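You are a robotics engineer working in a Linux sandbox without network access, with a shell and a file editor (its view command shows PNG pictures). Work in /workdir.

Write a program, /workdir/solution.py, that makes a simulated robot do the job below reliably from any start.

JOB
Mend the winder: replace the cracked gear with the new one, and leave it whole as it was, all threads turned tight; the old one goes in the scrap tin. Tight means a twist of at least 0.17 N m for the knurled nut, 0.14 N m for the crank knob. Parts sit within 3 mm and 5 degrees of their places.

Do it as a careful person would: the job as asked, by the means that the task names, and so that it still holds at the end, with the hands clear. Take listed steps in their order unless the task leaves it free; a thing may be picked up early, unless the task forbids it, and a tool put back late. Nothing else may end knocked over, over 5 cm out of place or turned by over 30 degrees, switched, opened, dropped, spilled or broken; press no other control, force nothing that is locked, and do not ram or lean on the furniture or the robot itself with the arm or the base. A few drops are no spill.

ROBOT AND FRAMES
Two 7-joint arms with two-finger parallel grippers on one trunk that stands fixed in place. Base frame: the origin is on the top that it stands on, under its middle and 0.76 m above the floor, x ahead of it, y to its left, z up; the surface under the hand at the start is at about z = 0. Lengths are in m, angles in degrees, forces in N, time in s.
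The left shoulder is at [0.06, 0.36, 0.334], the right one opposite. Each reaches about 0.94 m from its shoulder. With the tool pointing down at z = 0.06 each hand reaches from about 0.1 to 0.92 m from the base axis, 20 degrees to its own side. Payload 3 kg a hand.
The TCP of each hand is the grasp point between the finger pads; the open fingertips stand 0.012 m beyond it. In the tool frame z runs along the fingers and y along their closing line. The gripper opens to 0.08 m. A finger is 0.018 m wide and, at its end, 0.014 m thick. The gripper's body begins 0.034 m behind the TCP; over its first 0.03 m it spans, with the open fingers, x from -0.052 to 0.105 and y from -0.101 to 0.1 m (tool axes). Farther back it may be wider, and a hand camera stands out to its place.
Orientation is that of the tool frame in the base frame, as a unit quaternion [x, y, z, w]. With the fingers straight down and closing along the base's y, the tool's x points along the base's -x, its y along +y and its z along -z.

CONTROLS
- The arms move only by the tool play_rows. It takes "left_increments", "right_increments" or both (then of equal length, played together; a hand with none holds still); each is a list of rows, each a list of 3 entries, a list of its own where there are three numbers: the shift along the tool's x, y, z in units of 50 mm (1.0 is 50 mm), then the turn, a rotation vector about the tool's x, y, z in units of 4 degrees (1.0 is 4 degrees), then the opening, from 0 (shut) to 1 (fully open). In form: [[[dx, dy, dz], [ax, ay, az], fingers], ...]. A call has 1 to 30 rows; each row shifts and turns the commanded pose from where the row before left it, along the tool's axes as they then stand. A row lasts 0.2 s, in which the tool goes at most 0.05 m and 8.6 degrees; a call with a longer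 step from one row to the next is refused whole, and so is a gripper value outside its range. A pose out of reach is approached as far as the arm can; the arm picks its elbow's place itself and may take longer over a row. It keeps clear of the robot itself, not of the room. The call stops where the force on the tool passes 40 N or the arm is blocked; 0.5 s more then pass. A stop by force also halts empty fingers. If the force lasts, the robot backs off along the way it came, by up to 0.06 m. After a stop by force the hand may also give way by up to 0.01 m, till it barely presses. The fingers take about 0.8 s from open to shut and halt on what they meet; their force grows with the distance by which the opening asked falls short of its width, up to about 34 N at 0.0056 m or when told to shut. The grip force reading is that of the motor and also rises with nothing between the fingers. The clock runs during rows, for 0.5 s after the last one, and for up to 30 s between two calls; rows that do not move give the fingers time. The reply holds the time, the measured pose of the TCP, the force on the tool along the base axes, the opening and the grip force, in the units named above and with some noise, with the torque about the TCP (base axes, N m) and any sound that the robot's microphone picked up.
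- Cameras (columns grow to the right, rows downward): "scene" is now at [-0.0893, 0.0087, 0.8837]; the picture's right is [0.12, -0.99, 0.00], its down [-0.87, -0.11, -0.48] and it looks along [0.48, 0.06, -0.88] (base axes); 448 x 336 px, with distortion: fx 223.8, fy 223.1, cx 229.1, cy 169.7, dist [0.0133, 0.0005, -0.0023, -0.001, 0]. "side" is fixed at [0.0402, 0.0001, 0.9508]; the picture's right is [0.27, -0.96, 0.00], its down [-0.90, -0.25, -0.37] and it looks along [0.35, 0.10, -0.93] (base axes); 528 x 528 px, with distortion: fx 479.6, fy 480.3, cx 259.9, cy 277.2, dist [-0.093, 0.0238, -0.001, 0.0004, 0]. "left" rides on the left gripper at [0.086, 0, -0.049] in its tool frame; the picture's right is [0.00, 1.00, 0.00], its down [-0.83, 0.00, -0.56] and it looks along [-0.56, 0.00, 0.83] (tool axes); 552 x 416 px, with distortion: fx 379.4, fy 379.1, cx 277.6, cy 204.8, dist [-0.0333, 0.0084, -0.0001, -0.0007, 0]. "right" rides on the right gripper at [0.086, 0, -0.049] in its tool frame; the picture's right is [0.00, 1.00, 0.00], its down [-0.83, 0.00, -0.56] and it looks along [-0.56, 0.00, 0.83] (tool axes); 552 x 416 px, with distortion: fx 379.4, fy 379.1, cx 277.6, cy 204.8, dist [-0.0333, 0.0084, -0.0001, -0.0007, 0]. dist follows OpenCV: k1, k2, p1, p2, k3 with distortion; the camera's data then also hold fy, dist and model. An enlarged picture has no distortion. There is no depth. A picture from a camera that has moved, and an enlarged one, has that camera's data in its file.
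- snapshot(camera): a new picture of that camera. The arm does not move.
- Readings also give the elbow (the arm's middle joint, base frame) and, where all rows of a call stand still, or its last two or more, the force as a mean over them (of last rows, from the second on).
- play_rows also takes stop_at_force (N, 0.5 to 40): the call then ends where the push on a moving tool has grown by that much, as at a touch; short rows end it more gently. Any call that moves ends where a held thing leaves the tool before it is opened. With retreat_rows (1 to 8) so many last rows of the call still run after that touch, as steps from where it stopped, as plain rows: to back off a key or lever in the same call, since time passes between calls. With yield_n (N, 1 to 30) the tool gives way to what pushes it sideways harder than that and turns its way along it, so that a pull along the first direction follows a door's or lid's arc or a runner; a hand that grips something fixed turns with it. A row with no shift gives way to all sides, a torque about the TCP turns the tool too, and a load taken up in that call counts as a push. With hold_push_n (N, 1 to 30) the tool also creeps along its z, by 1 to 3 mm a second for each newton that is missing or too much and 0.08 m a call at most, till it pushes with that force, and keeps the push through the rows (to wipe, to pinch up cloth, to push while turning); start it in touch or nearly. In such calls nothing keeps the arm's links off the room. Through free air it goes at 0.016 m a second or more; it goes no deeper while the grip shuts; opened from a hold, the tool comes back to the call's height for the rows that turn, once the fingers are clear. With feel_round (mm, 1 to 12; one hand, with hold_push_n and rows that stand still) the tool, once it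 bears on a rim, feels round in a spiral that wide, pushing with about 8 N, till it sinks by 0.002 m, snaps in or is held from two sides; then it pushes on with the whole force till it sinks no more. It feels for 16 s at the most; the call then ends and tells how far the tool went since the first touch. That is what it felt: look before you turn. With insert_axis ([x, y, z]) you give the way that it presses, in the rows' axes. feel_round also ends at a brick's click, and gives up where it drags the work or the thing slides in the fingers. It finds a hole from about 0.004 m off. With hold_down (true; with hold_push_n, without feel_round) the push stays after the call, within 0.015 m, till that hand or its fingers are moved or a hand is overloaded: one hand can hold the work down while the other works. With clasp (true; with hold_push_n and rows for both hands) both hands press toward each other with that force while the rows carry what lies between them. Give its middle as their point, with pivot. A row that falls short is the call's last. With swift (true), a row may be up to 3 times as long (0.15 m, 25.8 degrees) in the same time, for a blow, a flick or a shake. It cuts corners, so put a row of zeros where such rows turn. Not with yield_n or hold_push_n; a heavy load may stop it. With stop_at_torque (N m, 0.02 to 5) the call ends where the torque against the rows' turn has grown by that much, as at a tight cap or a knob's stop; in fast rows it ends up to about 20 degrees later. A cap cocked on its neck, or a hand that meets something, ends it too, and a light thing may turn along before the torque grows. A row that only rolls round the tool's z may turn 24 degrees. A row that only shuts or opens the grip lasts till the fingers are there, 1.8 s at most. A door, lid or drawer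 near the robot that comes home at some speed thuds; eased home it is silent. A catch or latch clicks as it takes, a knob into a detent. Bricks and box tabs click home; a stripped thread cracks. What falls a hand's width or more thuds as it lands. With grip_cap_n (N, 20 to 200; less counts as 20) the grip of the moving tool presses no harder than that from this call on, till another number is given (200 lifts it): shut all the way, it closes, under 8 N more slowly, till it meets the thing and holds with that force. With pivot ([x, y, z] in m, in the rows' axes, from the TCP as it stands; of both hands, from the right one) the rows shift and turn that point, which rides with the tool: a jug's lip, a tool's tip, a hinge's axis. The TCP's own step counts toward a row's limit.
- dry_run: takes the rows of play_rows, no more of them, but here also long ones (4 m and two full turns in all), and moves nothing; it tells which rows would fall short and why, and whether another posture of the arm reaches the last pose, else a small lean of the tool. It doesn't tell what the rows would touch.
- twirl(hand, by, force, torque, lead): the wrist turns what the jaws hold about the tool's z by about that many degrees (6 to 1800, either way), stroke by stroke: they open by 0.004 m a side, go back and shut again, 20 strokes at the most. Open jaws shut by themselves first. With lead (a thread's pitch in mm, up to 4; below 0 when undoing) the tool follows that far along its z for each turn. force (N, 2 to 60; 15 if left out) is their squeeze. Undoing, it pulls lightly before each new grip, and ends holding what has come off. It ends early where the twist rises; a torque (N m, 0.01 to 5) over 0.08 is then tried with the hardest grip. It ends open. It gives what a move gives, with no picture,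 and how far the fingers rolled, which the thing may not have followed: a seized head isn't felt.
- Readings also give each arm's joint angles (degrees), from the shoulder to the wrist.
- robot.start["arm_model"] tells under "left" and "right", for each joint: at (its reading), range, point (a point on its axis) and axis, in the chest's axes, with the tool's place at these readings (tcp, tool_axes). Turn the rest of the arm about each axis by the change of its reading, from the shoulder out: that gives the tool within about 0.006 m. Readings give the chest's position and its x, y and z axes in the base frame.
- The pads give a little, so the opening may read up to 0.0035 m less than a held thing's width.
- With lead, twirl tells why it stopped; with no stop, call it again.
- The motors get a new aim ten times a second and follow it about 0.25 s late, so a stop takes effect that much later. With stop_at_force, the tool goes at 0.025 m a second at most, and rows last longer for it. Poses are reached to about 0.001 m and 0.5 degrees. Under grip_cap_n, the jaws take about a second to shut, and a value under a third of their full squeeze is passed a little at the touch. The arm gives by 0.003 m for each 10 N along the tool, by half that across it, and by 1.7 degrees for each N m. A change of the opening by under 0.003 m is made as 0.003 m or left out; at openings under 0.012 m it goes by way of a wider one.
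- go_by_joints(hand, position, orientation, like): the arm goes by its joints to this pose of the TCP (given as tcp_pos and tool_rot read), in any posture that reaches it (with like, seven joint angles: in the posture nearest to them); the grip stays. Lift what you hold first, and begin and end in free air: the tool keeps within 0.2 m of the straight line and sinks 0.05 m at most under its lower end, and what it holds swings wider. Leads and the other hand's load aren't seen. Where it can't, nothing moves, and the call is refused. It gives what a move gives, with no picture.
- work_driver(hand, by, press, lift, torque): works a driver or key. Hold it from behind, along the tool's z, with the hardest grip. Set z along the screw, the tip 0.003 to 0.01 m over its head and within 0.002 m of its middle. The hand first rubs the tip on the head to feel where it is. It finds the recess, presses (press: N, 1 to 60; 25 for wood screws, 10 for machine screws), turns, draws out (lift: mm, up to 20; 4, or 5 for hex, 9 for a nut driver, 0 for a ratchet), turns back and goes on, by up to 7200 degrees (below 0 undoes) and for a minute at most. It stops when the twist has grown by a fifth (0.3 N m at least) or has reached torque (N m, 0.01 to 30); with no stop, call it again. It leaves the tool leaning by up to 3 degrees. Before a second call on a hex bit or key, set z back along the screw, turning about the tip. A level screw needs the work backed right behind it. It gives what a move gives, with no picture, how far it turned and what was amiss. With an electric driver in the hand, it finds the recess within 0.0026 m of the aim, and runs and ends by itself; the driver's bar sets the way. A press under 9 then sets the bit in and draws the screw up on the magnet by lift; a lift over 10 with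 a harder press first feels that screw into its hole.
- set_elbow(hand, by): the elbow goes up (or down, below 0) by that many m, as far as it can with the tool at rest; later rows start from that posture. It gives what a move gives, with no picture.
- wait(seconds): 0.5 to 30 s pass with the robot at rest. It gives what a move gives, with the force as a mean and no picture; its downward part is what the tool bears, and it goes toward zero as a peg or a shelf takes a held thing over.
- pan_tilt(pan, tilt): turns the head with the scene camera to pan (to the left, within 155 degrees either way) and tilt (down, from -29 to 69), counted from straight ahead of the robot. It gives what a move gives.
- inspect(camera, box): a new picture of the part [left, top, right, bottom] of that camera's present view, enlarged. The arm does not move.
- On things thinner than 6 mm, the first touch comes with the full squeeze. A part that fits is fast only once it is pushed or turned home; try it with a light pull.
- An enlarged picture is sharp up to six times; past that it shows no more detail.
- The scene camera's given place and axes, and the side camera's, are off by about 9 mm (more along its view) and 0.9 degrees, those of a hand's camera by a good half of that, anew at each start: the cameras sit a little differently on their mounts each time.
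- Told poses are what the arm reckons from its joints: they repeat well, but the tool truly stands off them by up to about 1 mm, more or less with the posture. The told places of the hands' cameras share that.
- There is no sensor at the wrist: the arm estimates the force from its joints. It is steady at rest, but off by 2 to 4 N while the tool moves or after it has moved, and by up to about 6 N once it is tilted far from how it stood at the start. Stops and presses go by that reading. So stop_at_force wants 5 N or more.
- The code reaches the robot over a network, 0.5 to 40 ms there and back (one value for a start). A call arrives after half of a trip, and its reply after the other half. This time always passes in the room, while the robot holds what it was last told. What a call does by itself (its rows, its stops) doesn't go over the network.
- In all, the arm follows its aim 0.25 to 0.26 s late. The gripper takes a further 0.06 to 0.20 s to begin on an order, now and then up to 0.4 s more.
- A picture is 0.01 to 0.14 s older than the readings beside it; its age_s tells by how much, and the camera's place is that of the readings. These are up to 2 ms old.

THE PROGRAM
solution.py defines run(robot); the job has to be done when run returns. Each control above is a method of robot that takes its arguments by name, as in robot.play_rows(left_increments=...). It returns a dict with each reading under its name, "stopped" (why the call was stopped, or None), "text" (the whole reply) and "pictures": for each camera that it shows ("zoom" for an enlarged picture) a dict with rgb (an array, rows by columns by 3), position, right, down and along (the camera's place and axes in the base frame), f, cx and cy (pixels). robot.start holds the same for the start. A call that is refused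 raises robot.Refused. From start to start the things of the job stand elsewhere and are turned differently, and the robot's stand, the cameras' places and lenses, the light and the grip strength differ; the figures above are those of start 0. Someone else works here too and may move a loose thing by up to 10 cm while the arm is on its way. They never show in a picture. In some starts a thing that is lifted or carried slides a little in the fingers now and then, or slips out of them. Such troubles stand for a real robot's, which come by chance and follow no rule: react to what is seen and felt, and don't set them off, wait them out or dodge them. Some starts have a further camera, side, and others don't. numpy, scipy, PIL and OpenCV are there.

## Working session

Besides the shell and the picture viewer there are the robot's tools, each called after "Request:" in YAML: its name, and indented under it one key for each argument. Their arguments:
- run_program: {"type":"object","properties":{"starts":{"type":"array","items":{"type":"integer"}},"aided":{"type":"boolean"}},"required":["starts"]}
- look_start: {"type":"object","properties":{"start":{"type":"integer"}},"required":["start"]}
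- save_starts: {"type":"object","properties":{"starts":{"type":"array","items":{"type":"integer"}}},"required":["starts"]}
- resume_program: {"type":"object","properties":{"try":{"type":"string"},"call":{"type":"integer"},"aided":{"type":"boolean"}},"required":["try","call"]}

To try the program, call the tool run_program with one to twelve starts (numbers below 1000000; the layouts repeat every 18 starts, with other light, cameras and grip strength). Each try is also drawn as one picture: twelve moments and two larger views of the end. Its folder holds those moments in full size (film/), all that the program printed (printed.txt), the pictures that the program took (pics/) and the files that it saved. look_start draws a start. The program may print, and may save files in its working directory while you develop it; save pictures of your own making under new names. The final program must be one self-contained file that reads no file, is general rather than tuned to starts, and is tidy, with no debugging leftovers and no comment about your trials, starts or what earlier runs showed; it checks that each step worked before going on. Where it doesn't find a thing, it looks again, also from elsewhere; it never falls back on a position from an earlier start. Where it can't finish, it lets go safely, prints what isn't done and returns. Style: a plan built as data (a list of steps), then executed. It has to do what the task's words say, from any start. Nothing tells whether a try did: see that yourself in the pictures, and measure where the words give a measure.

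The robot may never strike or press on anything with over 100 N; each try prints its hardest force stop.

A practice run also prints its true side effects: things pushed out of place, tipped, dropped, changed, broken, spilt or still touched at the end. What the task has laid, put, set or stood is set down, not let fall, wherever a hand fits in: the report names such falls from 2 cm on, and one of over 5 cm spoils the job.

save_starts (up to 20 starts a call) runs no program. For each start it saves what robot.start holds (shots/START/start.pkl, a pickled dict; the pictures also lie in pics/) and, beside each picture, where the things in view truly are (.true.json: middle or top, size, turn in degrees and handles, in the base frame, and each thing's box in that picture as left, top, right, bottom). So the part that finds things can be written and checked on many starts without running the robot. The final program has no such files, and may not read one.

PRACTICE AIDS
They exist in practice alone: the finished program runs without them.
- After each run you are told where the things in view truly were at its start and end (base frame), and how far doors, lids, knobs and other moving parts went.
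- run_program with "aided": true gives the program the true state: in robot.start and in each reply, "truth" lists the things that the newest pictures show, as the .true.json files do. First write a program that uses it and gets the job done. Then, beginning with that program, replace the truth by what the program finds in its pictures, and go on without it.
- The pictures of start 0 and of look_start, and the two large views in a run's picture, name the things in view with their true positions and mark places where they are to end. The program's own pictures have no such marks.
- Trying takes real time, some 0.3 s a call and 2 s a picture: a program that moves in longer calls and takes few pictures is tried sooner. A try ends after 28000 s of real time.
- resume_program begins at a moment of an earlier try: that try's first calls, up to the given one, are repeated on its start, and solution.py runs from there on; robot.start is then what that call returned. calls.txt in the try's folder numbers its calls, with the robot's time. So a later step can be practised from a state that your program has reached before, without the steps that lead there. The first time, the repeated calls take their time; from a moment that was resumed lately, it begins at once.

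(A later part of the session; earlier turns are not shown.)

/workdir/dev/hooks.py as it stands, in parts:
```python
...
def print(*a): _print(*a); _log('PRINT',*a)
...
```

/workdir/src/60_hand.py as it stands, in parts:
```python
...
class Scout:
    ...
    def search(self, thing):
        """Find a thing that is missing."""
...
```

Request:
run_program:
  starts: [70,103,62,108,10,17,15,6]
  aided: true

```text
start 70: the program ran to its end; ended at 1112 s after 545 calls; force stops 0; side effects: none; picture: runs/040_start70/film.png
truly, at the start (base frame, m): large gear middle [0.355, 0.13, 0.047], turned -90.0 degrees; new gear middle [0.295, -0.07, 0.018], turned -90.0 degrees; bridge plate middle [0.355, 0.18, 0.051], turned -90.0 degrees; crank middle [0.355, 0.105, 0.081], turned -90.0 degrees; winding cone middle [0.355, 0.244, 0.105], turned -90.0 degrees; knurled nut middle [0.355, 0.312, 0.062], turned -90.0 degrees; knurled nut middle [0.355, 0.048, 0.062], turned -90.0 degrees; crank knob middle [0.355, 0.13, 0.08], turned -90.0 degrees; cracked gear middle [0.355, 0.201, 0.034], turned -90.0 degrees; scrap tin top [0.445, -0.095, 0.012], turned -90.0 degrees; adapter plug middle [0.827, -0.175, 0.279], turned -90.0 degrees; clip jaw middle [0.838, 0.113, 0.346], turned to 1.9 degrees (shut -18.0, open 28.0); adapter cord middle [0.829, -0.171, 0.23]; bottle cap middle [0.659, 0.555, 0.185], turned -78.0 degrees; adapter switch middle [0.821, -0.152, 0.16], slid to -0.0 (shut 0.0, open 0.002); wide cable plug middle [0.777, -0.158, 0.124], turned -90.0 degrees
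truly, at the end (base frame, m): large gear middle [0.355, 0.129, 0.047], turned -88.0 degrees; small gear middle [0.355, 0.243, 0.047], turned -87.0 degrees; new gear middle [0.355, 0.2, 0.034], turned -91.0 degrees; bridge plate middle [0.355, 0.178, 0.051], turned -90.0 degrees; crank middle [0.356, 0.104, 0.081], turned -88.0 degrees; winding cone middle [0.356, 0.244, 0.105], turned -86.0 degrees; knurled nut middle [0.355, 0.311, 0.062], turned -94.0 degrees; knurled nut middle [0.355, 0.047, 0.062], turned -96.0 degrees; crank knob middle [0.355, 0.129, 0.08], turned 137.0 degrees; cracked gear middle [0.446, -0.095, 0.022], turned -90.0 degrees; scrap tin top [0.445, -0.095, 0.012], turned -90.0 degrees; winder base middle [0.355, 0.179, 0.068], turned -90.0 degrees; work board middle [0.375, 0.18, 0.004], turned -90.0 degrees; scrap tin middle [0.445, -0.095, 0.019], turned -90.0 degrees; winder leaflet middle [0.657, 0.16, 0.133], turned -91.0 degrees; bottle cap middle [0.659, 0.555, 0.185], turned -78.0 degrees
truly, parts that move: clip jaw turns from -18 (shut) to 28 (open) degrees: 1.9 at the start, 1.9 to 1.9 on the way, 1.9 at the end; adapter switch slides from 0 (shut) to 2 (open) mm: -0 at the start, -0 to -0 on the way, -0 at the end
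take off left nut: stopped in row 6 (right hand): the held thing left the tool; the commanded pose is now the measured one
the left nut holds a twist of 0.24 N m
the right nut holds a twist of 0.24 N m
the knob holds a twist of 0.25 N m
the winder is mended

start 103: the program ran to its end; ended at 1586 s after 742 calls; force stops 0; side effects: none; picture: runs/040_start103/film.png
truly, at the start (base frame, m): large gear middle [0.355, 0.03, 0.047], turned -90.0 degrees; new gear middle [0.295, -0.17, 0.018], turned -90.0 degrees; bridge plate middle [0.355, 0.08, 0.051], turned -90.0 degrees; crank middle [0.355, 0.005, 0.081], turned -90.0 degrees; winding cone middle [0.355, 0.144, 0.105], turned -90.0 degrees; knurled nut middle [0.355, 0.212, 0.062], turned -90.0 degrees; knurled nut middle [0.355, -0.052, 0.062], turned -90.0 degrees; crank knob middle [0.355, 0.03, 0.08], turned -90.0 degrees; cracked gear middle [0.355, 0.101, 0.034], turned -90.0 degrees; scrap tin top [0.445, -0.195, 0.012], turned -90.0 degrees; adapter plug middle [0.827, -0.275, 0.279], turned -90.0 degrees; adapter cord middle [0.829, -0.271, 0.23]; bottle cap middle [0.659, 0.455, 0.185], turned -78.0 degrees; string loop middle [0.848, -0.117, 0.439]; aerial cable end middle [0.831, 0.117, 0.363]; winder leaflet middle [0.657, 0.056, 0.133], turned -90.0 degrees
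truly, at the end (base frame, m): large gear middle [0.355, 0.029, 0.047], turned -90.0 degrees; small gear middle [0.354, 0.143, 0.047], turned -76.0 degrees; new gear middle [0.355, 0.1, 0.034], turned -94.0 degrees; bridge plate middle [0.355, 0.08, 0.051], turned -90.0 degrees; crank middle [0.356, 0.005, 0.081], turned -87.0 degrees; winding cone middle [0.354, 0.143, 0.105], turned 106.0 degrees; knurled nut middle [0.355, 0.211, 0.062], turned -83.0 degrees; knurled nut middle [0.354, -0.053, 0.062], turned -107.0 degrees; crank knob middle [0.354, 0.029, 0.08], turned 145.0 degrees; cracked gear middle [0.446, -0.195, 0.022], turned -85.0 degrees; scrap tin top [0.445, -0.195, 0.012], turned -90.0 degrees; winder base middle [0.354, 0.079, 0.068], turned -90.0 degrees; work board middle [0.375, 0.08, 0.004], turned -90.0 degrees; scrap tin middle [0.445, -0.195, 0.019], turned -90.0 degrees; winder leaflet middle [0.658, 0.056, 0.133], turned -91.0 degrees; bottle cap middle [0.659, 0.455, 0.185], turned -78.0 degrees
truly, parts that move: adapter switch slides from 0 (shut) to 2 (open) mm: -0 at the start, -0 to -0 on the way, -0 at the end; bead loop turns from -35 (shut) to 35 (open) degrees: 0 at the start, 0 to 0 on the way, 0 at the end
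take off cone: stopped in row 7 (right hand): the held thing left the tool; the commanded pose is now the measured one
take off crank: stopped in row 20 (right hand): the held thing left the tool; the commanded pose is now the measured one
the left nut holds a twist of 0.28 N m
screw home right nut: the right nut does not come tight
the right nut holds a twist of 0.26 N m
the knob holds a twist of 0.22 N m
the winder is mended

start 62: the program ran to its end; ended at 1117 s after 565 calls; force stops 0; side effects: none; picture: runs/040_start62/film.png
truly, at the start (base frame, m): large gear middle [0.305, 0.08, 0.047], turned -90.0 degrees; new gear middle [0.245, -0.12, 0.018], turned -90.0 degrees; bridge plate middle [0.305, 0.13, 0.051], turned -90.0 degrees; crank middle [0.305, 0.055, 0.081], turned -90.0 degrees; winding cone middle [0.305, 0.194, 0.105], turned -90.0 degrees; knurled nut middle [0.305, 0.262, 0.062], turned -90.0 degrees; knurled nut middle [0.305, -0.002, 0.062], turned -90.0 degrees; crank knob middle [0.305, 0.08, 0.08], turned -90.0 degrees; cracked gear middle [0.305, 0.151, 0.034], turned -90.0 degrees; scrap tin top [0.395, -0.145, 0.012], turned -90.0 degrees; bottle cap middle [0.609, 0.505, 0.185], turned -78.0 degrees; string loop middle [0.798, -0.068, 0.439]; wide cable plug middle [0.727, -0.208, 0.124], turned -90.0 degrees; clip jaw middle [0.788, 0.063, 0.346], turned to 1.9 degrees (shut -18.0, open 28.0); adapter switch middle [0.771, -0.202, 0.16], slid to -0.0 (shut 0.0, open 0.002); winder leaflet middle [0.614, 0.081, 0.133], turned -91.0 degrees
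truly, at the end (base frame, m): large gear middle [0.305, 0.08, 0.047], turned -88.0 degrees; small gear middle [0.305, 0.194, 0.047], turned -86.0 degrees; new gear middle [0.305, 0.151, 0.034], turned -92.0 degrees; bridge plate middle [0.305, 0.13, 0.051], turned -90.0 degrees; crank middle [0.306, 0.056, 0.081], turned -88.0 degrees; winding cone middle [0.306, 0.194, 0.105], turned -86.0 degrees; knurled nut middle [0.305, 0.262, 0.062], turned -23.0 degrees; knurled nut middle [0.305, -0.002, 0.062], turned 125.0 degrees; crank knob middle [0.305, 0.08, 0.08], turned -89.0 degrees; cracked gear middle [0.395, -0.144, 0.022], turned -90.0 degrees; scrap tin top [0.395, -0.145, 0.012], turned -90.0 degrees; winder base middle [0.305, 0.13, 0.068], turned -90.0 degrees; work board middle [0.325, 0.13, 0.004], turned -90.0 degrees; sewing thread middle [0.172, -0.077, 0.001]; scrap tin middle [0.395, -0.145, 0.019], turned -90.0 degrees; bottle cap middle [0.609, 0.505, 0.185], turned -78.0 degrees
truly, parts that move: clip jaw turns from -18 (shut) to 28 (open) degrees: 1.9 at the start, 1.9 to 1.9 on the way, 1.9 at the end; adapter switch slides from 0 (shut) to 2 (open) mm: -0 at the start, -0 to -0 on the way, -0 at the end
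put on left nut: stopped in row 9 (right hand): the held thing left the tool; the commanded pose is now the measured one
the left nut holds a twist of 0.35 N m
the right nut holds a twist of 0.24 N m
the knob holds a twist of 0.20 N m
the winder is mended

start 108: the program ran to its end; ended at 983 s after 491 calls; force stops 0; side effects: none; picture: runs/040_start108/film.png
truly, at the start (base frame, m): large gear middle [0.355, 0.13, 0.047], turned -90.0 degrees; new gear middle [0.295, -0.07, 0.018], turned -90.0 degrees; bridge plate middle [0.355, 0.18, 0.051], turned -90.0 degrees; crank middle [0.355, 0.105, 0.081], turned -90.0 degrees; winding cone middle [0.355, 0.244, 0.105], turned -90.0 degrees; knurled nut middle [0.355, 0.312, 0.062], turned -90.0 degrees; knurled nut middle [0.355, 0.048, 0.062], turned -90.0 degrees; crank knob middle [0.355, 0.13, 0.08], turned -90.0 degrees; cracked gear middle [0.355, 0.201, 0.034], turned -90.0 degrees; scrap tin top [0.445, -0.095, 0.012], turned -90.0 degrees; adapter plug middle [0.827, -0.175, 0.279], turned -90.0 degrees; adapter cord middle [0.829, -0.171, 0.23]; wide cable plug middle [0.777, -0.158, 0.124], turned -90.0 degrees; adapter switch middle [0.821, -0.152, 0.16], slid to -0.0 (shut 0.0, open 0.002); winder leaflet middle [0.659, 0.078, 0.133], turned -90.0 degrees; phone charger middle [0.81, -0.154, 0.126], turned -90.0 degrees
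truly, at the end (base frame, m): large gear middle [0.355, 0.129, 0.047], turned -90.0 degrees; small gear middle [0.355, 0.244, 0.047], turned -86.0 degrees; new gear middle [0.355, 0.201, 0.034], turned -91.0 degrees; bridge plate middle [0.355, 0.18, 0.051], turned -90.0 degrees; crank middle [0.356, 0.105, 0.081], turned -88.0 degrees; winding cone middle [0.355, 0.244, 0.105], turned -85.0 degrees; knurled nut middle [0.355, 0.312, 0.062], turned -80.0 degrees; knurled nut middle [0.355, 0.048, 0.062], turned 128.0 degrees; crank knob middle [0.355, 0.13, 0.08], turned 148.0 degrees; cracked gear middle [0.445, -0.095, 0.022], turned -90.0 degrees; scrap tin top [0.445, -0.095, 0.012], turned -90.0 degrees; winder base middle [0.355, 0.18, 0.068], turned -90.0 degrees; work board middle [0.375, 0.18, 0.004], turned -90.0 degrees; scrap tin middle [0.445, -0.095, 0.019], turned -90.0 degrees; winder leaflet middle [0.659, 0.078, 0.133], turned -90.0 degrees; bottle cap middle [0.659, 0.555, 0.185], turned -78.0 degrees
truly, parts that move: adapter switch slides from 0 (shut) to 2 (open) mm: -0 at the start, -0 to -0 on the way, -0 at the end
the left nut holds a twist of 0.23 N m
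the right nut holds a twist of 0.23 N m
the knob holds a twist of 0.19 N m
the winder is mended

start 10: the program ran to its end; ended at 1212 s after 579 calls; force stops 0; side effects: none; picture: runs/040_start10/film.png
truly, at the start (base frame, m): large gear middle [0.355, 0.13, 0.047], turned -90.0 degrees; new gear middle [0.295, -0.07, 0.018], turned -90.0 degrees; bridge plate middle [0.355, 0.18, 0.051], turned -90.0 degrees; crank middle [0.355, 0.105, 0.081], turned -90.0 degrees; winding cone middle [0.355, 0.244, 0.105], turned -90.0 degrees; knurled nut middle [0.355, 0.312, 0.062], turned -90.0 degrees; knurled nut middle [0.355, 0.048, 0.062], turned -90.0 degrees; crank knob middle [0.355, 0.13, 0.08], turned -90.0 degrees; cracked gear middle [0.355, 0.201, 0.034], turned -90.0 degrees; scrap tin top [0.445, -0.095, 0.012], turned -90.0 degrees; bottle cap middle [0.659, 0.555, 0.185], turned -78.0 degrees; water bottle middle [0.659, 0.555, 0.094], turned -78.0 degrees; crumpled tissue middle [0.618, 0.471, 0.008], its own corners [[0.61, 0.495, 0.0], [0.6, 0.459, 0.0], [0.626, 0.451, 0.0], [0.641, 0.487, 0.0]], 56% lying open; butterfly ornament middle [0.845, 0.403, 0.295], turned -90.0 degrees; scrap tin middle [0.445, -0.095, 0.019], turned -90.0 degrees; string loop middle [0.848, -0.018, 0.439]
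truly, at the end (base frame, m): large gear middle [0.354, 0.131, 0.047], turned -88.0 degrees; small gear middle [0.355, 0.245, 0.047], turned -90.0 degrees; new gear middle [0.354, 0.202, 0.034], turned -91.0 degrees; bridge plate middle [0.355, 0.181, 0.051], turned -90.0 degrees; crank middle [0.354, 0.107, 0.081], turned -88.0 degrees; winding cone middle [0.355, 0.245, 0.105], turned -90.0 degrees; knurled nut middle [0.355, 0.313, 0.062], turned -78.0 degrees; knurled nut middle [0.354, 0.049, 0.062], turned 121.0 degrees; crank knob middle [0.354, 0.131, 0.08], turned 134.0 degrees; cracked gear middle [0.446, -0.094, 0.022], turned -90.0 degrees; scrap tin top [0.445, -0.095, 0.012], turned -90.0 degrees; winder base middle [0.355, 0.181, 0.068], turned -90.0 degrees; work board middle [0.375, 0.18, 0.004], turned -90.0 degrees; scrap tin middle [0.445, -0.095, 0.019], turned -90.0 degrees; winder leaflet middle [0.666, 0.127, 0.133], turned -90.0 degrees; bottle cap middle [0.659, 0.555, 0.185], turned -78.0 degrees
truly, parts that move: clip jaw turns from -18 (shut) to 28 (open) degrees: 1.9 at the start, 1.9 to 1.9 on the way, 1.9 at the end
put on new gear: the new gear is not to be seen where it should be
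the left nut holds a twist of 0.25 N m
the right nut holds a twist of 0.23 N m
put on knob: the knob has slid in the fingers
the knob holds a twist of 0.26 N m
the winder is mended

start 17: the program ran to its end; ended at 1181 s after 586 calls; force stops 0; side effects: none; picture: runs/040_start17/film.png
truly, at the start (base frame, m): large gear middle [0.355, -0.02, 0.047], turned -90.0 degrees; new gear middle [0.295, -0.22, 0.018], turned -90.0 degrees; bridge plate middle [0.355, 0.03, 0.051], turned -90.0 degrees; crank middle [0.355, -0.045, 0.081], turned -90.0 degrees; winding cone middle [0.355, 0.094, 0.105], turned -90.0 degrees; knurled nut middle [0.355, 0.162, 0.062], turned -90.0 degrees; knurled nut middle [0.355, -0.102, 0.062], turned -90.0 degrees; crank knob middle [0.355, -0.02, 0.08], turned -90.0 degrees; cracked gear middle [0.355, 0.051, 0.034], turned -90.0 degrees; scrap tin top [0.445, -0.245, 0.012], turned -90.0 degrees; adapter plug middle [0.827, -0.325, 0.279], turned -90.0 degrees; aerial cable end middle [0.831, 0.067, 0.363]; adapter cord middle [0.829, -0.321, 0.23]; bottle cap middle [0.659, 0.405, 0.185], turned -78.0 degrees; butterfly ornament middle [0.845, 0.253, 0.295], turned -90.0 degrees; wide cable plug middle [0.777, -0.308, 0.124], turned -90.0 degrees
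truly, at the end (base frame, m): large gear middle [0.353, -0.021, 0.047], turned -89.0 degrees; small gear middle [0.354, 0.094, 0.047], turned -91.0 degrees; new gear middle [0.353, 0.051, 0.034], turned -90.0 degrees; bridge plate middle [0.354, 0.03, 0.051], turned -90.0 degrees; crank middle [0.354, -0.045, 0.081], turned -88.0 degrees; winding cone middle [0.355, 0.094, 0.105], turned -91.0 degrees; knurled nut middle [0.354, 0.162, 0.062], turned -81.0 degrees; knurled nut middle [0.354, -0.102, 0.062], turned 118.0 degrees; crank knob middle [0.354, -0.02, 0.08], turned 115.0 degrees; cracked gear middle [0.446, -0.245, 0.022], turned -90.0 degrees; scrap tin top [0.445, -0.245, 0.012], turned -90.0 degrees; winder base middle [0.354, 0.03, 0.068], turned -90.0 degrees; work board middle [0.375, 0.03, 0.004], turned -90.0 degrees; scrap tin middle [0.445, -0.245, 0.019], turned -90.0 degrees; sewing thread middle [0.201, -0.159, 0.002]; winder leaflet middle [0.663, -0.014, 0.133], turned -90.0 degrees
truly, parts that move: adapter switch slides from 0 (shut) to 2 (open) mm: -0 at the start, -0 to -0 on the way, -0 at the end
the left nut holds a twist of 0.26 N m
the right nut holds a twist of 0.26 N m
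put on knob: the knob is not to be seen where it should be
the knob holds a twist of 0.22 N m
the winder is mended

start 15: the program ran to its end; ended at 1296 s after 653 calls; force stops 0; side effects: none; picture: runs/040_start15/film.png
truly, at the start (base frame, m): large gear middle [0.355, 0.03, 0.047], turned -90.0 degrees; new gear middle [0.295, -0.17, 0.018], turned -90.0 degrees; bridge plate middle [0.355, 0.08, 0.051], turned -90.0 degrees; crank middle [0.355, 0.005, 0.081], turned -90.0 degrees; winding cone middle [0.355, 0.144, 0.105], turned -90.0 degrees; knurled nut middle [0.355, 0.212, 0.062], turned -90.0 degrees; knurled nut middle [0.355, -0.052, 0.062], turned -90.0 degrees; crank knob middle [0.355, 0.03, 0.08], turned -90.0 degrees; cracked gear middle [0.355, 0.101, 0.034], turned -90.0 degrees; scrap tin top [0.445, -0.195, 0.012], turned -90.0 degrees; adapter plug middle [0.827, -0.275, 0.279], turned -90.0 degrees; adapter cord middle [0.829, -0.271, 0.23]; wide cable plug middle [0.777, -0.258, 0.124], turned -90.0 degrees; adapter switch middle [0.821, -0.252, 0.16], slid to -0.0 (shut 0.0, open 0.002); phone charger middle [0.81, -0.254, 0.126], turned -90.0 degrees; aerial cable end middle [0.831, 0.117, 0.363]
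truly, at the end (base frame, m): large gear middle [0.356, 0.029, 0.047], turned -91.0 degrees; small gear middle [0.355, 0.144, 0.047], turned -97.0 degrees; new gear middle [0.355, 0.1, 0.034], turned -83.0 degrees; bridge plate middle [0.355, 0.08, 0.051], turned -90.0 degrees; crank middle [0.356, 0.005, 0.081], turned -88.0 degrees; winding cone middle [0.355, 0.144, 0.105], turned -97.0 degrees; knurled nut middle [0.355, 0.212, 0.062], turned -54.0 degrees; knurled nut middle [0.355, -0.052, 0.062], turned -107.0 degrees; crank knob middle [0.355, 0.03, 0.08], turned 134.0 degrees; cracked gear middle [0.447, -0.195, 0.022], turned -89.0 degrees; scrap tin top [0.446, -0.195, 0.012], turned -90.0 degrees; winder base middle [0.355, 0.08, 0.068], turned -90.0 degrees; work board middle [0.376, 0.08, 0.004], turned -90.0 degrees; scrap tin middle [0.446, -0.195, 0.019], turned -90.0 degrees; winder leaflet middle [0.652, -0.014, 0.133], turned -90.0 degrees; bottle cap middle [0.659, 0.455, 0.185], turned -78.0 degrees
truly, parts that move: adapter switch slides from 0 (shut) to 2 (open) mm: -0 at the start, -0 to -0 on the way, -0 at the end
put on plate: the base is not to be seen where it should be
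put on plate: the plate does not go down on the base
put on left nut: stopped in row 4 (right hand): the held thing left the tool; the commanded pose is now the measured one
the left nut holds a twist of 0.27 N m
the right nut holds a twist of 0.23 N m
the knob holds a twist of 0.23 N m
the winder is mended

start 6: the program ran to its end; ended at 1207 s after 625 calls; force stops 0; side effects: none; picture: runs/040_start6/film.png
truly, at the start (base frame, m): large gear middle [0.355, 0.13, 0.047], turned -90.0 degrees; new gear middle [0.295, -0.07, 0.018], turned -90.0 degrees; bridge plate middle [0.355, 0.18, 0.051], turned -90.0 degrees; crank middle [0.355, 0.105, 0.081], turned -90.0 degrees; winding cone middle [0.355, 0.244, 0.105], turned -90.0 degrees; knurled nut middle [0.355, 0.312, 0.062], turned -90.0 degrees; knurled nut middle [0.355, 0.048, 0.062], turned -90.0 degrees; crank knob middle [0.355, 0.13, 0.08], turned -90.0 degrees; cracked gear middle [0.355, 0.201, 0.034], turned -90.0 degrees; scrap tin top [0.445, -0.095, 0.012], turned -90.0 degrees; bottle cap middle [0.659, 0.555, 0.185], turned -78.0 degrees; string loop middle [0.848, -0.018, 0.439]; adapter cord middle [0.829, -0.171, 0.23]; clip jaw middle [0.838, 0.113, 0.346], turned to 1.9 degrees (shut -18.0, open 28.0); wide cable plug middle [0.777, -0.158, 0.124], turned -90.0 degrees; adapter switch middle [0.821, -0.152, 0.16], slid to -0.0 (shut 0.0, open 0.002)
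truly, at the end (base frame, m): large gear middle [0.354, 0.129, 0.047], turned -90.0 degrees; small gear middle [0.355, 0.244, 0.047], turned -90.0 degrees; new gear middle [0.355, 0.2, 0.034], turned -91.0 degrees; bridge plate middle [0.355, 0.18, 0.051], turned -90.0 degrees; crank middle [0.355, 0.105, 0.081], turned -89.0 degrees; winding cone middle [0.355, 0.244, 0.105], turned -90.0 degrees; knurled nut middle [0.355, 0.312, 0.062], turned -73.0 degrees; knurled nut middle [0.354, 0.048, 0.062], turned 121.0 degrees; crank knob middle [0.354, 0.13, 0.08], turned 135.0 degrees; cracked gear middle [0.445, -0.095, 0.022], turned -90.0 degrees; scrap tin top [0.445, -0.095, 0.012], turned -90.0 degrees; winder base middle [0.355, 0.18, 0.068], turned -90.0 degrees; work board middle [0.375, 0.18, 0.004], turned -90.0 degrees; scrap tin middle [0.445, -0.095, 0.019], turned -90.0 degrees; winder leaflet middle [0.652, 0.147, 0.133], turned -89.0 degrees; bottle cap middle [0.659, 0.555, 0.185], turned -78.0 degrees
truly, parts that move: clip jaw turns from -18 (shut) to 28 (open) degrees: 1.9 at the start, 1.9 to 1.9 on the way, 1.9 at the end; adapter switch slides from 0 (shut) to 2 (open) mm: -0 at the start, -0 to -0 on the way, -0 at the end
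the left nut holds a twist of 0.27 N m
put on right nut: the right nut does not go down on the right stud
put on right nut: the right nut does not go down on the right stud
the right nut holds a twist of 0.23 N m
put on knob: the knob does not go down on the crank pin
the knob holds a twist of 0.21 N m
the winder is mended
```

```bash
cd /workdir; cp solution.py dev/sol_040.py; rm -rf dev/src_v7; cp -r src dev/src_v7; cat dev/lg.sh; W=190 dev/lg.sh 040_start6 "STEP 16" "STEP 17" | head -60
```

```text
#!/bin/bash
# lg.sh run from-pattern [to-pattern] : compact log
sed -n "/$2/,/${3:-NEVERMATCH}/p" /workdir/runs/$1/log.txt | grep -v " dry: " | grep -v "TXT \['stopped in row [0-9]* (right hand): the force on the tool changed" | sed -E "s/^\[ *[0-9]+ +([0-9]+) (c[0-9]+)\] */\1 \2 /; s/\{'stop_at_force': ([0-9]+)\}/sf\1/; s/\{'grip_cap_n': ([0-9]+)\}/cap\1/; s/ +/ /g; s/\[ /[/g; s/ \]/]/g; s/ [0-9.]+s$//; s/ l0\.0//g" | cut -c1-${W:-200}
643 c326 === STEP 16 put on right nut
647 c329 play 14 at [354.7 47.5 123.9 0. -0.1] e [-0.3 -0.1 -0.2 0. -0.1] F [0.1 0.5 -0.3] Mz -0.04 op 0.0796 0.0 J [74. 13. -19. 137. 8. 31. 48.]
647 c330 062_right_stud OK sup [0.81, 1.0] [354.4 48.1 46.5] y0.0 d [-0.6 0.5 -0.1] y0.0 base d [-0.7 0.3 -0.1] y0.0
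650 c333 play 9 at [463.8 15.8 75.6 -0.2 -0.] e [-0.4 -0.6 -0.3 -0.2 -0.] F [0.4 1.6 -0.7] Mz -0.02 op 0.0363 0.0 J [61. 26. -17. 126. 15. 30. 33.]
650 c334 063_right_nut OK sup [0.98] [464.5 16.5 8.4] y120.3 d [-0.1 -0.3 0.] y0.0 base d [0. -0. 0.] y0.0 TRUE [0.464, 0.016, 0.014] y-101.0 t0 [0.008, 0.02]
654 c336 play 15 sf8 at [463.7 16.3 15.9 -0.2 -0.] e [-0.8 -0.2 -0. -0.2 -0.] F [-0.6 1. -1.4] Mz -0.11 op 0.0363 0.0 J [59. 34. -14. 124. 20. 24. 29.]
655 c337 play 1 cap200 at [463.7 16.3 15.9 -0.2 -0.] e [-0.8 -0.2 -0. -0.2 -0.] F [-0.6 0.8 -1.4] Mz -0.12 op 0.0238 41.6 J [59. 34. -14. 124. 20. 24. 29.]
655 c338 064_hand_right_nut sup 0.96 shift [0.14 0.51 0.26] turn [-0.02 0.63 -0.] TRUE [0.464, 0.016, 0.014] y-101.0 t0 [0.008, 0.02]
657 c339 play 3 sf15 at [464.4 16.6 29.6 -0.2 -0.] e [-0.1 0.1 -0.3 -0.2 -0.] F [-0.5 -0.3 -2.4] Mz -0.02 op 0.0238 41.7 J [60. 32. -15. 124. 19. 25. 30.]
660 c341 play 15 at [353.9 48. 87. 0.6 -0.] e [0.3 -0.1 -0. 0.1 0.] F [-1.6 0.4 -0.7] Mz -0.14 op 0.0238 42.5 J [72. 18. -16. 137. 11. 26. 46.]
660 c342 065_hand_right_nut sup 0.92 shift [-0.02 -0.03 -0.02] turn [-0.01 0.05 -0.] TRUE [0.354, 0.048, 0.085] y-101.0 t0 [0.079, 0.091]
660 c342 firm right nut
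662 c345 play 4 sf8 at [353.4 47.7 79. 0.7 -0.] e [-0.2 -0.4 -0. 0.2 -0.] F [-0.7 0.5 -0.1] Mz -0.12 op 0.0238 42.1 J [71. 19. -16. 136. 12. 25. 45.]
665 c346 play 11 at [354.4 48.9 79.1 239.9 0.2] e [-0.3 0.1 0.1 -0.6 0.2] F [0.1 -0.1 -0.2] Mz -0.04 op 0.0234 41.5 J [26. 21. 26. 136. -21. 26. -171.]
666 c347 play 11 sf6 at [354.4 48.1 72.3 240.8 0.1] e [-0.3 -0.7 12.3 0.3 0.1] F [0.1 0.1 0.4] Mz -0.1 op 0.0234 41.6 J [26. 22. 25. 136. -22. 26. -171.]
673 c348 play 29 at [354.6 48.5 72.3 240.5 -0.2] e [0.2 0.4 1.2 -0.3 -0.3] F [0.4 -1.3 3.6] Mz -0.15 op 0.0234 41.5 J [25. 22. 26. 135. -23. 26. -170.]
674 c349 play 8 sf6 at [354.6 48.5 72.3 240.5 -0.2] e [-0.2 -0.4 12.3 0. -0.2] F [0.6 -0.5 0.9] Mz -0.16 op 0.0234 42.1 J [25. 22. 26. 135. -23. 26. -170.]
674 c350 play 1 at [354.8 48.8 72.7 240.5 -0.2] e [0.2 0.3 -1.6 0. 0.] F [-0.6 -1.6 -1.1] Mz -0.08 op 0.0234 42.0 J [25. 22. 26. 135. -23. 26. -170.]
676 c351 play 10 sf6 at [354.8 48.9 72.3 240.5 -0.2] e [0. 0. 12.3 0. -0.2] F [0.5 0.3 -0.5] Mz -0.11 op 0.0234 42.0 J [25. 22. 26. 135. -23. 26. -170.]
682 c352 play 29 at [354.7 49.1 72.2 240. -0.1] e [-0.1 0.2 1.1 -0.5 0.1] F [-1.9 -3.7 4.] Mz -0.06 op 0.0234 42.1 J [24. 23. 28. 135. -24. 26. -169.]
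684 c353 play 8 sf6 at [354.8 49.1 72.2 240.4 0.1] e [0. 0.3 12.2 -0.1 0.1] F [-1.5 0.1 1.2] Mz -0.14 op 0.0234 42.3 J [24. 23. 28. 135. -24. 26. -169.]
685 c354 play 1 at [354.8 48.9 74.2 240.4 0.1] e [0. -0.2 -0. 0. 0.] F [-0.7 0.4 -0.9] Mz -0.12 op 0.0234 41.5 J [23. 22. 28. 135. -24. 26. -170.]
686 c355 play 10 sf6 at [354.7 49. 72.2 240.4 0.1] e [-0.1 0.2 12.2 -0.1 0.1] F [0. 0.7 0.6] Mz -0.13 op 0.0234 41.6 J [24. 23. 28. 135. -24. 26. -169.]
692 c356 play 29 at [354.4 49. 72.2 240.4 0.3] e [-0.3 0. 1.2 0. 0.2] F [0.1 0.4 2.4] Mz 0.0 op 0.0234 41.8 J [22. 23. 29. 135. -25. 26. -168.]
694 c357 play 8 sf6 at [354.9 49. 72.2 240.4 0.2] e [0.1 0.2 12.2 -0.1 0.2] F [-0.3 0.6 0.1] Mz -0.03 op 0.0234 42.1 J [22. 23. 29. 135. -25. 26. -168.]
695 c358 play 1 at [354.9 49.1 74.2 240.4 0.2] e [0. 0.1 -0. 0. 0.] F [-0.2 -0.3 -2.] Mz -0.1 op 0.0234 42.1 J [22. 23. 29. 135. -25. 26. -169.]
695 c358 PRINT put on right nut: the right nut does not go down on the right stud
696 c359 play 3 at [354.9 49.1 74.1 240.4 0.2] e [0. 0.1 -0.1 0. 0.] F [-0.2 -0.3 -2.] Mz -0.1 op 0.0234 41.8 J [22. 23. 29. 135. -25. 26. -169.]
697 c360 play 3 sf15 at [355. 49.1 88. 240.4 -0.1] e [0.1 0. -0.2 -0. -0.3] F [-0.7 0.9 -1.] Mz -0.04 op 0.0234 42.2 J [21. 21. 31. 136. -23. 28. -170.]
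706 c365 play 38 at [463.6 7.2 45.9 -0.1 0.] e [0. -0.6 -0. -0.1 0.] F [-0.8 1.6 -2.2] Mz -0.01 op 0.0234 41.9 J [55. 29. -12. 127. 13. 25. 33.]
706 c366 066_hand_right_nut sup 0.96 shift [-0.11 -0.59 -2.72] turn [-0.39 -0.41 -0.] TRUE [0.464, 0.007, 0.042] y-105.0 t0 [0.036, 0.048]
706 c366 SLID right nut
709 c367 play 11 sf6 at [463.5 7.7 18.3 0. -0.] e [0.5 0.1 3.4 -0. -0.1] F [-0.5 0.2 0.5] Mz -0.08 op 0.0234 42.2 J [54. 33. -10. 126. 14. 22. 32.]
711 c368 play 5 at [463.2 7.9 77.9 -0.1 0.2] e [-0.3 0.2 -0.4 -0.1 0.2] F [-1.4 0.9 -0.4] Mz -0.06 op 0.0367 0.0 J [56. 24. -13. 128. 11. 29. 35.]
711 c369 067_right_nut OK sup [0.92] [463.8 7.6 8.5] y120.5 d [0. 0.6 0.] y0.0 base d [0. -0. 0.] y0.0 TRUE [0.464, 0.008, 0.014] y-105.0 t0 [0.008, 0.02]
714 c372 play 8 at [354.5 48.5 124.1 -0.2 0.1] e [0.1 0.4 0.1 -0.2 0.1] F [-0.3 0.4 -1.6] Mz -0.06 op 0.08 0.1 J [67. 13. -12. 137. 5. 31. 51.]
714 c373 068_right_stud OK sup [0.82, 0.98] [354.9 48.3 46.5] y0.0 d [0.5 0.2 -0.] y0.0 base d [0.5 0.1 -0.] y0.0
717 c376 play 9 at [463.8 7.9 76.5 0. -0.] e [-0. 0.2 0.5 -0. -0.] F [-1.5 0. 0.8] Mz -0.2 op 0.0359 0.0 J [56. 25. -13. 128. 11. 29. 34.]
717 c377 069_right_nut OK sup [0.92] [463.6 7.8 8.5] y120.5 d [0.3 0.1 0.] y0.0 base d [-0. 0. 0.] y-0.0 TRUE [0.464, 0.008, 0.014] y-105.0 t0 [0.008, 0.02]
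721 c379 play 15 sf8 at [463.6 8. 16.2 0. -0.] e [-0. 0.2 0.2 -0. -0.] F [-0.3 1.1 0.4] Mz -0.11 op 0.0359 0.0 J [54. 33. -10. 125. 14. 23. 32.]
722 c380 play 1 cap200 at [463.5 8. 16.1 0. -0.] e [-0.1 0.2 0.1 -0. -0.] F [-0.4 1.2 0.4] Mz -0.12 op 0.0234 42.2 J [54. 33. -10. 125. 14. 23. 32.]
722 c381 070_hand_right_nut sup 1.00 shift [-0.12 -0.48 -0.2] turn [-0.33 -0.08 -0.] TRUE [0.464, 0.008, 0.014] y-105.0 t0 [0.008, 0.02]
723 c382 play 3 sf15 at [463.5 8. 29.8 0. -0.] e [-0.1 0.2 -0.2 -0. -0.] F [0. 0.8 -2.1] Mz -0.14 op 0.0234 42.0 J [54. 31. -11. 126. 14. 24. 33.]
727 c384 play 15 at [355.1 48.6 87.3 0.5 0.] e [0.3 0.3 0.2 -0. 0.] F [0.2 0.2 -1.8] Mz -0.14 op 0.0234 42.1 J [66. 18. -11. 136. 7. 26. 49.]
727 c385 071_hand_right_nut sup 1.00 shift [-0.02 -0.02 -0.01] turn [0. 0.02 0.] TRUE [0.355, 0.049, 0.085] y-105.0 t0 [0.079, 0.091]
727 c385 firm right nut
728 c388 play 4 sf8 at [355. 48.3 79.3 0.5 0.] e [0.2 -0. 0.2 -0. 0.] F [-0.9 0.4 -0.1] Mz -0.05 op 0.0234 41.8 J [66. 19. -10. 136. 8. 25. 48.]
731 c389 play 11 at [355.1 48.4 79.3 240.1 0.1] e [0. 0. 0.2 -0.4 0.1] F [-0.2 0.6 -0.6] Mz -0.02 op 0.0234 42.0 J [19. 23. 32. 135. -26. 28. -168.]
733 c390 play 11 sf6 at [354.8 48.6 71.9 240.3 0.3] e [-0.2 0.3 11.8 -0.2 0.3] F [0.2 0.3 0.8] Mz -0.03 op 0.0234 41.7 J [20. 24. 31. 135. -27. 27. -167.]
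739 c391 play 29 at [354.9 48.7 71.8 240.7 0.1] e [0.1 0.1 1.1 0.4 -0.2] F [-0.3 -0.2 2.8] Mz -0.01 op 0.0234 42.2 J [19. 24. 32. 135. -28. 27. -166.]
741 c392 play 8 sf6 at [354.9 48.7 71.8 240.7 0.1] e [-0.1 0.3 11.7 0.2 0.1] F [0.2 0.6 -0.4] Mz -0.04 op 0.0234 41.6 J [19. 24. 32. 135. -28. 27. -166.]
742 c393 play 1 at [355. 48.7 73.5 240.7 0.2] e [0.1 0. -0.3 0. 0.1] F [-0.4 1.4 -0.2] Mz -0.02 op 0.0234 42.2 J [19. 24. 32. 135. -28. 27. -166.]
743 c394 play 9 sf6 at [355.2 48.4 71.8 240.7 -0.3] e [0.2 -0. 11.7 0.2 -0.3] F [0.7 1. 0.2] Mz -0.14 op 0.0234 42.3 J [19. 24. 32. 135. -28. 28. -167.]
750 c395 play 29 at [354.9 48.2 71.8 240.7 -0.2] e [-0.3 -0.2 1.2 -0. 0.1] F [0.7 2.1 2.2] Mz -0.09 op 0.0234 42.3 J [18. 24. 33. 135. -29. 28. -166.]
751 c396 play 8 sf6 at [355. 48.2 71.8 240.5 -0.3] e [-0.1 -0.2 11.7 0. -0.3] F [0.5 0.3 -0.6] Mz -0.08 op 0.0234 41.8 J [18. 24. 33. 135. -29. 28. -166.]
752 c397 play 1 at [354.9 48. 73.4 240.5 -0.] e [-0. -0.2 -0.4 0. 0.3] F [0.1 1.3 -2.8] Mz -0.07 op 0.0234 41.9 J [18. 24. 33. 135. -29. 28. -166.]
753 c398 play 9 sf6 at [355. 48.7 71.7 240.5 0.] e [-0. 0.3 11.6 0. 0.] F [-0.9 0.5 -2.6] Mz -0.06 op 0.0234 42.2 J [18. 24. 33. 135. -30. 27. -165.]
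760 c399 play 29 at [354.6 48.9 71.7 240.3 0.5] e [-0.4 0.2 1.2 -0.3 0.4] F [0.5 -0.2 2.1] Mz -0.11 op 0.0234 41.5 J [17. 24. 34. 135. -30. 27. -165.]
761 c400 play 8 sf6 at [354.6 48.5 71.7 240.3 0.5] e [-0.4 0.1 11.6 -0.2 0.5] F [0.2 0.5 -0.7] Mz -0.08 op 0.0234 42.0 J [17. 24. 34. 135. -30. 27. -165.]
762 c401 play 1 at [354.8 48.1 73.4 240.3 0.1] e [0.2 -0.4 -0.3 -0. -0.3] F [0.5 2.6 -2.7] Mz -0.11 op 0.0234 42.3 J [17. 24. 34. 135. -30. 28. -165.]
```

```bash
cd /workdir && W=400 dev/lg.sh 040_start6 "STEP 16" "STEP 17" | tail -n +61 | grep "hand_\|sf6\|PRINT" | sed -E 's/ Mz.*op/ op/; s/ J .*//' | cut -c1-170; echo; W=400 dev/lg.sh 040_start6 "STEP 19" "STEP 20" | grep "hand_\|sf6\|PRINT\|_knob OK" | sed -E 's/ Mz.*op/ op/; s/ J .*//' | cut -c1-170; python3 - <<'EOF'
import glob,re,numpy as np
for step,name in ((14,'left'),(16,'right'),(19,'knob')):
    out=[]
    for f in sorted(glob.glob('/workdir/runs/032*/log.txt')+glob.glob('/workdir/runs/036*/log.txt')+glob.glob('/workdir/runs/040*/log.txt')):
        s=open(f).read(); m=re.search(r'STEP %d .*?(STEP %d|$)'%(step,step+1),s,re.S)
        if not m: continue
        g=[float(x.split()[2])-4 for x in re.findall(r"stop_at_force': 6\} at \[[^\]]*\] e \[([^\]]*)\]",m.group(0).split('PRINT')[0])]
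        out.append('/'.join('%.1f'%x for x in g))
    print(name,' '.join(out))
EOF
```

```text
762 c401 PRINT put on right nut: the right nut does not go down on the right stud
774 c409 072_hand_right_nut sup 1.00 shift [-0.01 0.14 -1.55] turn [0.33 0.22 0.] TRUE [0.465, 0.008, 0.042] y-105.0 t0 [0.036, 0.048]
777 c410 play 12 sf6 at [464.7 8.3 17.6 0.1 -0.3] e [-0.1 0.1 3.9 0.1 -0.2] F [-0.2 1. 0.6] op 0.0234 42.2
789 c424 076_hand_right_nut sup 1.00 shift [-0.01 -0.4 -0.06] turn [-0.28 -0.07 0.] TRUE [0.465, 0.009, 0.014] y-105.0 t0 [0.008, 0.02]
794 c428 077_hand_right_nut sup 0.99 shift [-0. 0. -0.] turn [0.02 0.02 -0.] TRUE [0.355, 0.049, 0.085] y-105.0 t0 [0.079, 0.091]
800 c433 play 11 sf6 at [354.1 47.7 69.8 240.5 -0.1] e [-0.8 -0.1 9.7 0.4 0.2] F [-0.1 -1.3 0.3] op 0.0234 41.7

998 c513 087_knob OK sup [0.81] [500.5 8.8 8.6] y120.1 d [0.5 -0.1 0.] y-0.0 base d [0. 0. 0.] y0.0 TRUE [0.501, 0.009, 0.018] y-100.0 t0 [0.008, 0.027]
1003 c517 088_hand_knob sup 0.86 shift [0.23 0.4 0.89] turn [-0.9 0.64 0.] TRUE [0.501, 0.008, 0.018] y-101.0 t0 [0.008, 0.027]
1011 c521 089_hand_knob sup 0.90 shift [-0.14 -0.24 0.04] turn [-0.52 0.35 -0.] TRUE [0.355, 0.13, 0.101] y-101.0 t0 [0.091, 0.11]
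1017 c526 play 10 sf6 at [355.2 130.1 87.8 239.7 0.1] e [0.6 0.5 13.2 -0. -0.1] F [0. 1.7 -0.6] op 0.023 42.1
1024 c528 play 9 sf6 at [355.2 130.1 87.8 239.7 0.3] e [0.6 0.5 13.2 -0. 0.1] F [1.1 0.7 -0.2] op 0.023 42.2
1026 c530 play 10 sf6 at [354.8 129.8 87.9 239.7 0.1] e [0.1 0.2 13.3 -0. -0.1] F [0.7 1. -1.4] op 0.023 41.8
1034 c532 play 9 sf6 at [354.7 129.7 87.8 239.8 0.1] e [0.1 0.1 13.2 0.1 -0.1] F [0.5 0.6 0.] op 0.023 41.9
1037 c534 play 10 sf6 at [354.3 129.3 88. 239.9 0.2] e [-0.4 -0.3 13.4 0.1 -0.] F [0.6 1. 0.] op 0.023 41.8
1044 c536 play 9 sf6 at [354.4 129.2 88. 239.8 0.2] e [-0.3 -0.4 13.4 0.1 -0.] F [0.2 -0.2 -1.3] op 0.023 42.7
1045 c537 PRINT put on knob: the knob does not go down on the crank pin
1059 c545 090_hand_knob sup 0.87 shift [-0.11 -0.5 -4.55] turn [2.34 -1.41 0.] TRUE [0.501, 0.008, 0.045] y-106.0 t1 [0.035, 0.055]
1063 c546 play 11 sf6 at [500.7 8.2 19.9 -0. -2.6] e [-0.1 0.2 3.1 -0. -0.1] F [0.9 0. 0.3] op 0.023 41.7
1064 c548 091_knob OK sup [0.87] [500.9 8.5 8.7] y120.2 d [0.8 0.3 0.] y-0.0 base d [0. 0. 0.] y0.0 TRUE [0.501, 0.008, 0.018] y-105.0 t0 [0.008, 0.027]
1072 c556 093_knob OK sup [0.86] [500.4 8.2 8.7] y120.2 d [0. 0.5 0.] y-0.0 base d [0. 0. 0.] y-0.0 TRUE [0.501, 0.008, 0.018] y-105.0 t0 [0.008, 0.027]
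1076 c560 094_hand_knob sup 0.88 shift [0.35 0.76 1.21] turn [-1.59 0.99 -0.] TRUE [0.501, 0.008, 0.018] y-105.0 t0 [0.008, 0.027]
1084 c564 095_hand_knob sup 0.82 shift [1.12 1.48 2.27] turn [-3.44 1.07 -0.03] TRUE [0.355, 0.131, 0.101] y-105.0 t0 [0.091, 0.111]
1090 c569 play 10 sf6 at [354.6 129.8 85.4 239.8 -0.1] e [0.5 -0.2 10.9 -0. -0.1] F [0.1 -0.2 -0.2] op 0.0234 42.3
1095 c572 096_knob OK sup [0.84, 0.86] [354.3 129.6 76.] y-0.0 d [0.1 -0.4 -2.] y0.0 base d [-0.1 -0.4 -0.] y0.0 TRUE [0.354, 0.13, 0.085] y-105.0 t0 [0.075, 0.094]
left 6.2 6.3 5.7 0.1 6.5 6.2 6.0 5.0  10.5/5.9 6.0 5.7 6.0  5.9  5.4  6.4 10.4/6.3  6.0  5.9 5.8 6.1  5.7 5.6  5.9
right 6.4 10.3/6.1 6.2 6.4 6.4 5.8 5.8 5.7 5.9 6.0 9.7/5.9  6.1 5.8 5.9 5.7 5.8 10.3/6.0 6.2   11.1/6.4 5.9 6.3 5.9 5.7 5.7 8.3/8.3/8.3/8.2/8.2/8.2 5.9 5.8
knob 9.6/5.7 5.6 5.6 6.1 8.8/5.7 5.7 5.4 5.4 6.0 5.7 8.7/5.4   5.2 5.2 5.4    8.9/6.2  5.6 5.6 5.8  9.2/9.2/9.3/9.2/9.4/9.4 5.7 8.8/5.8
```

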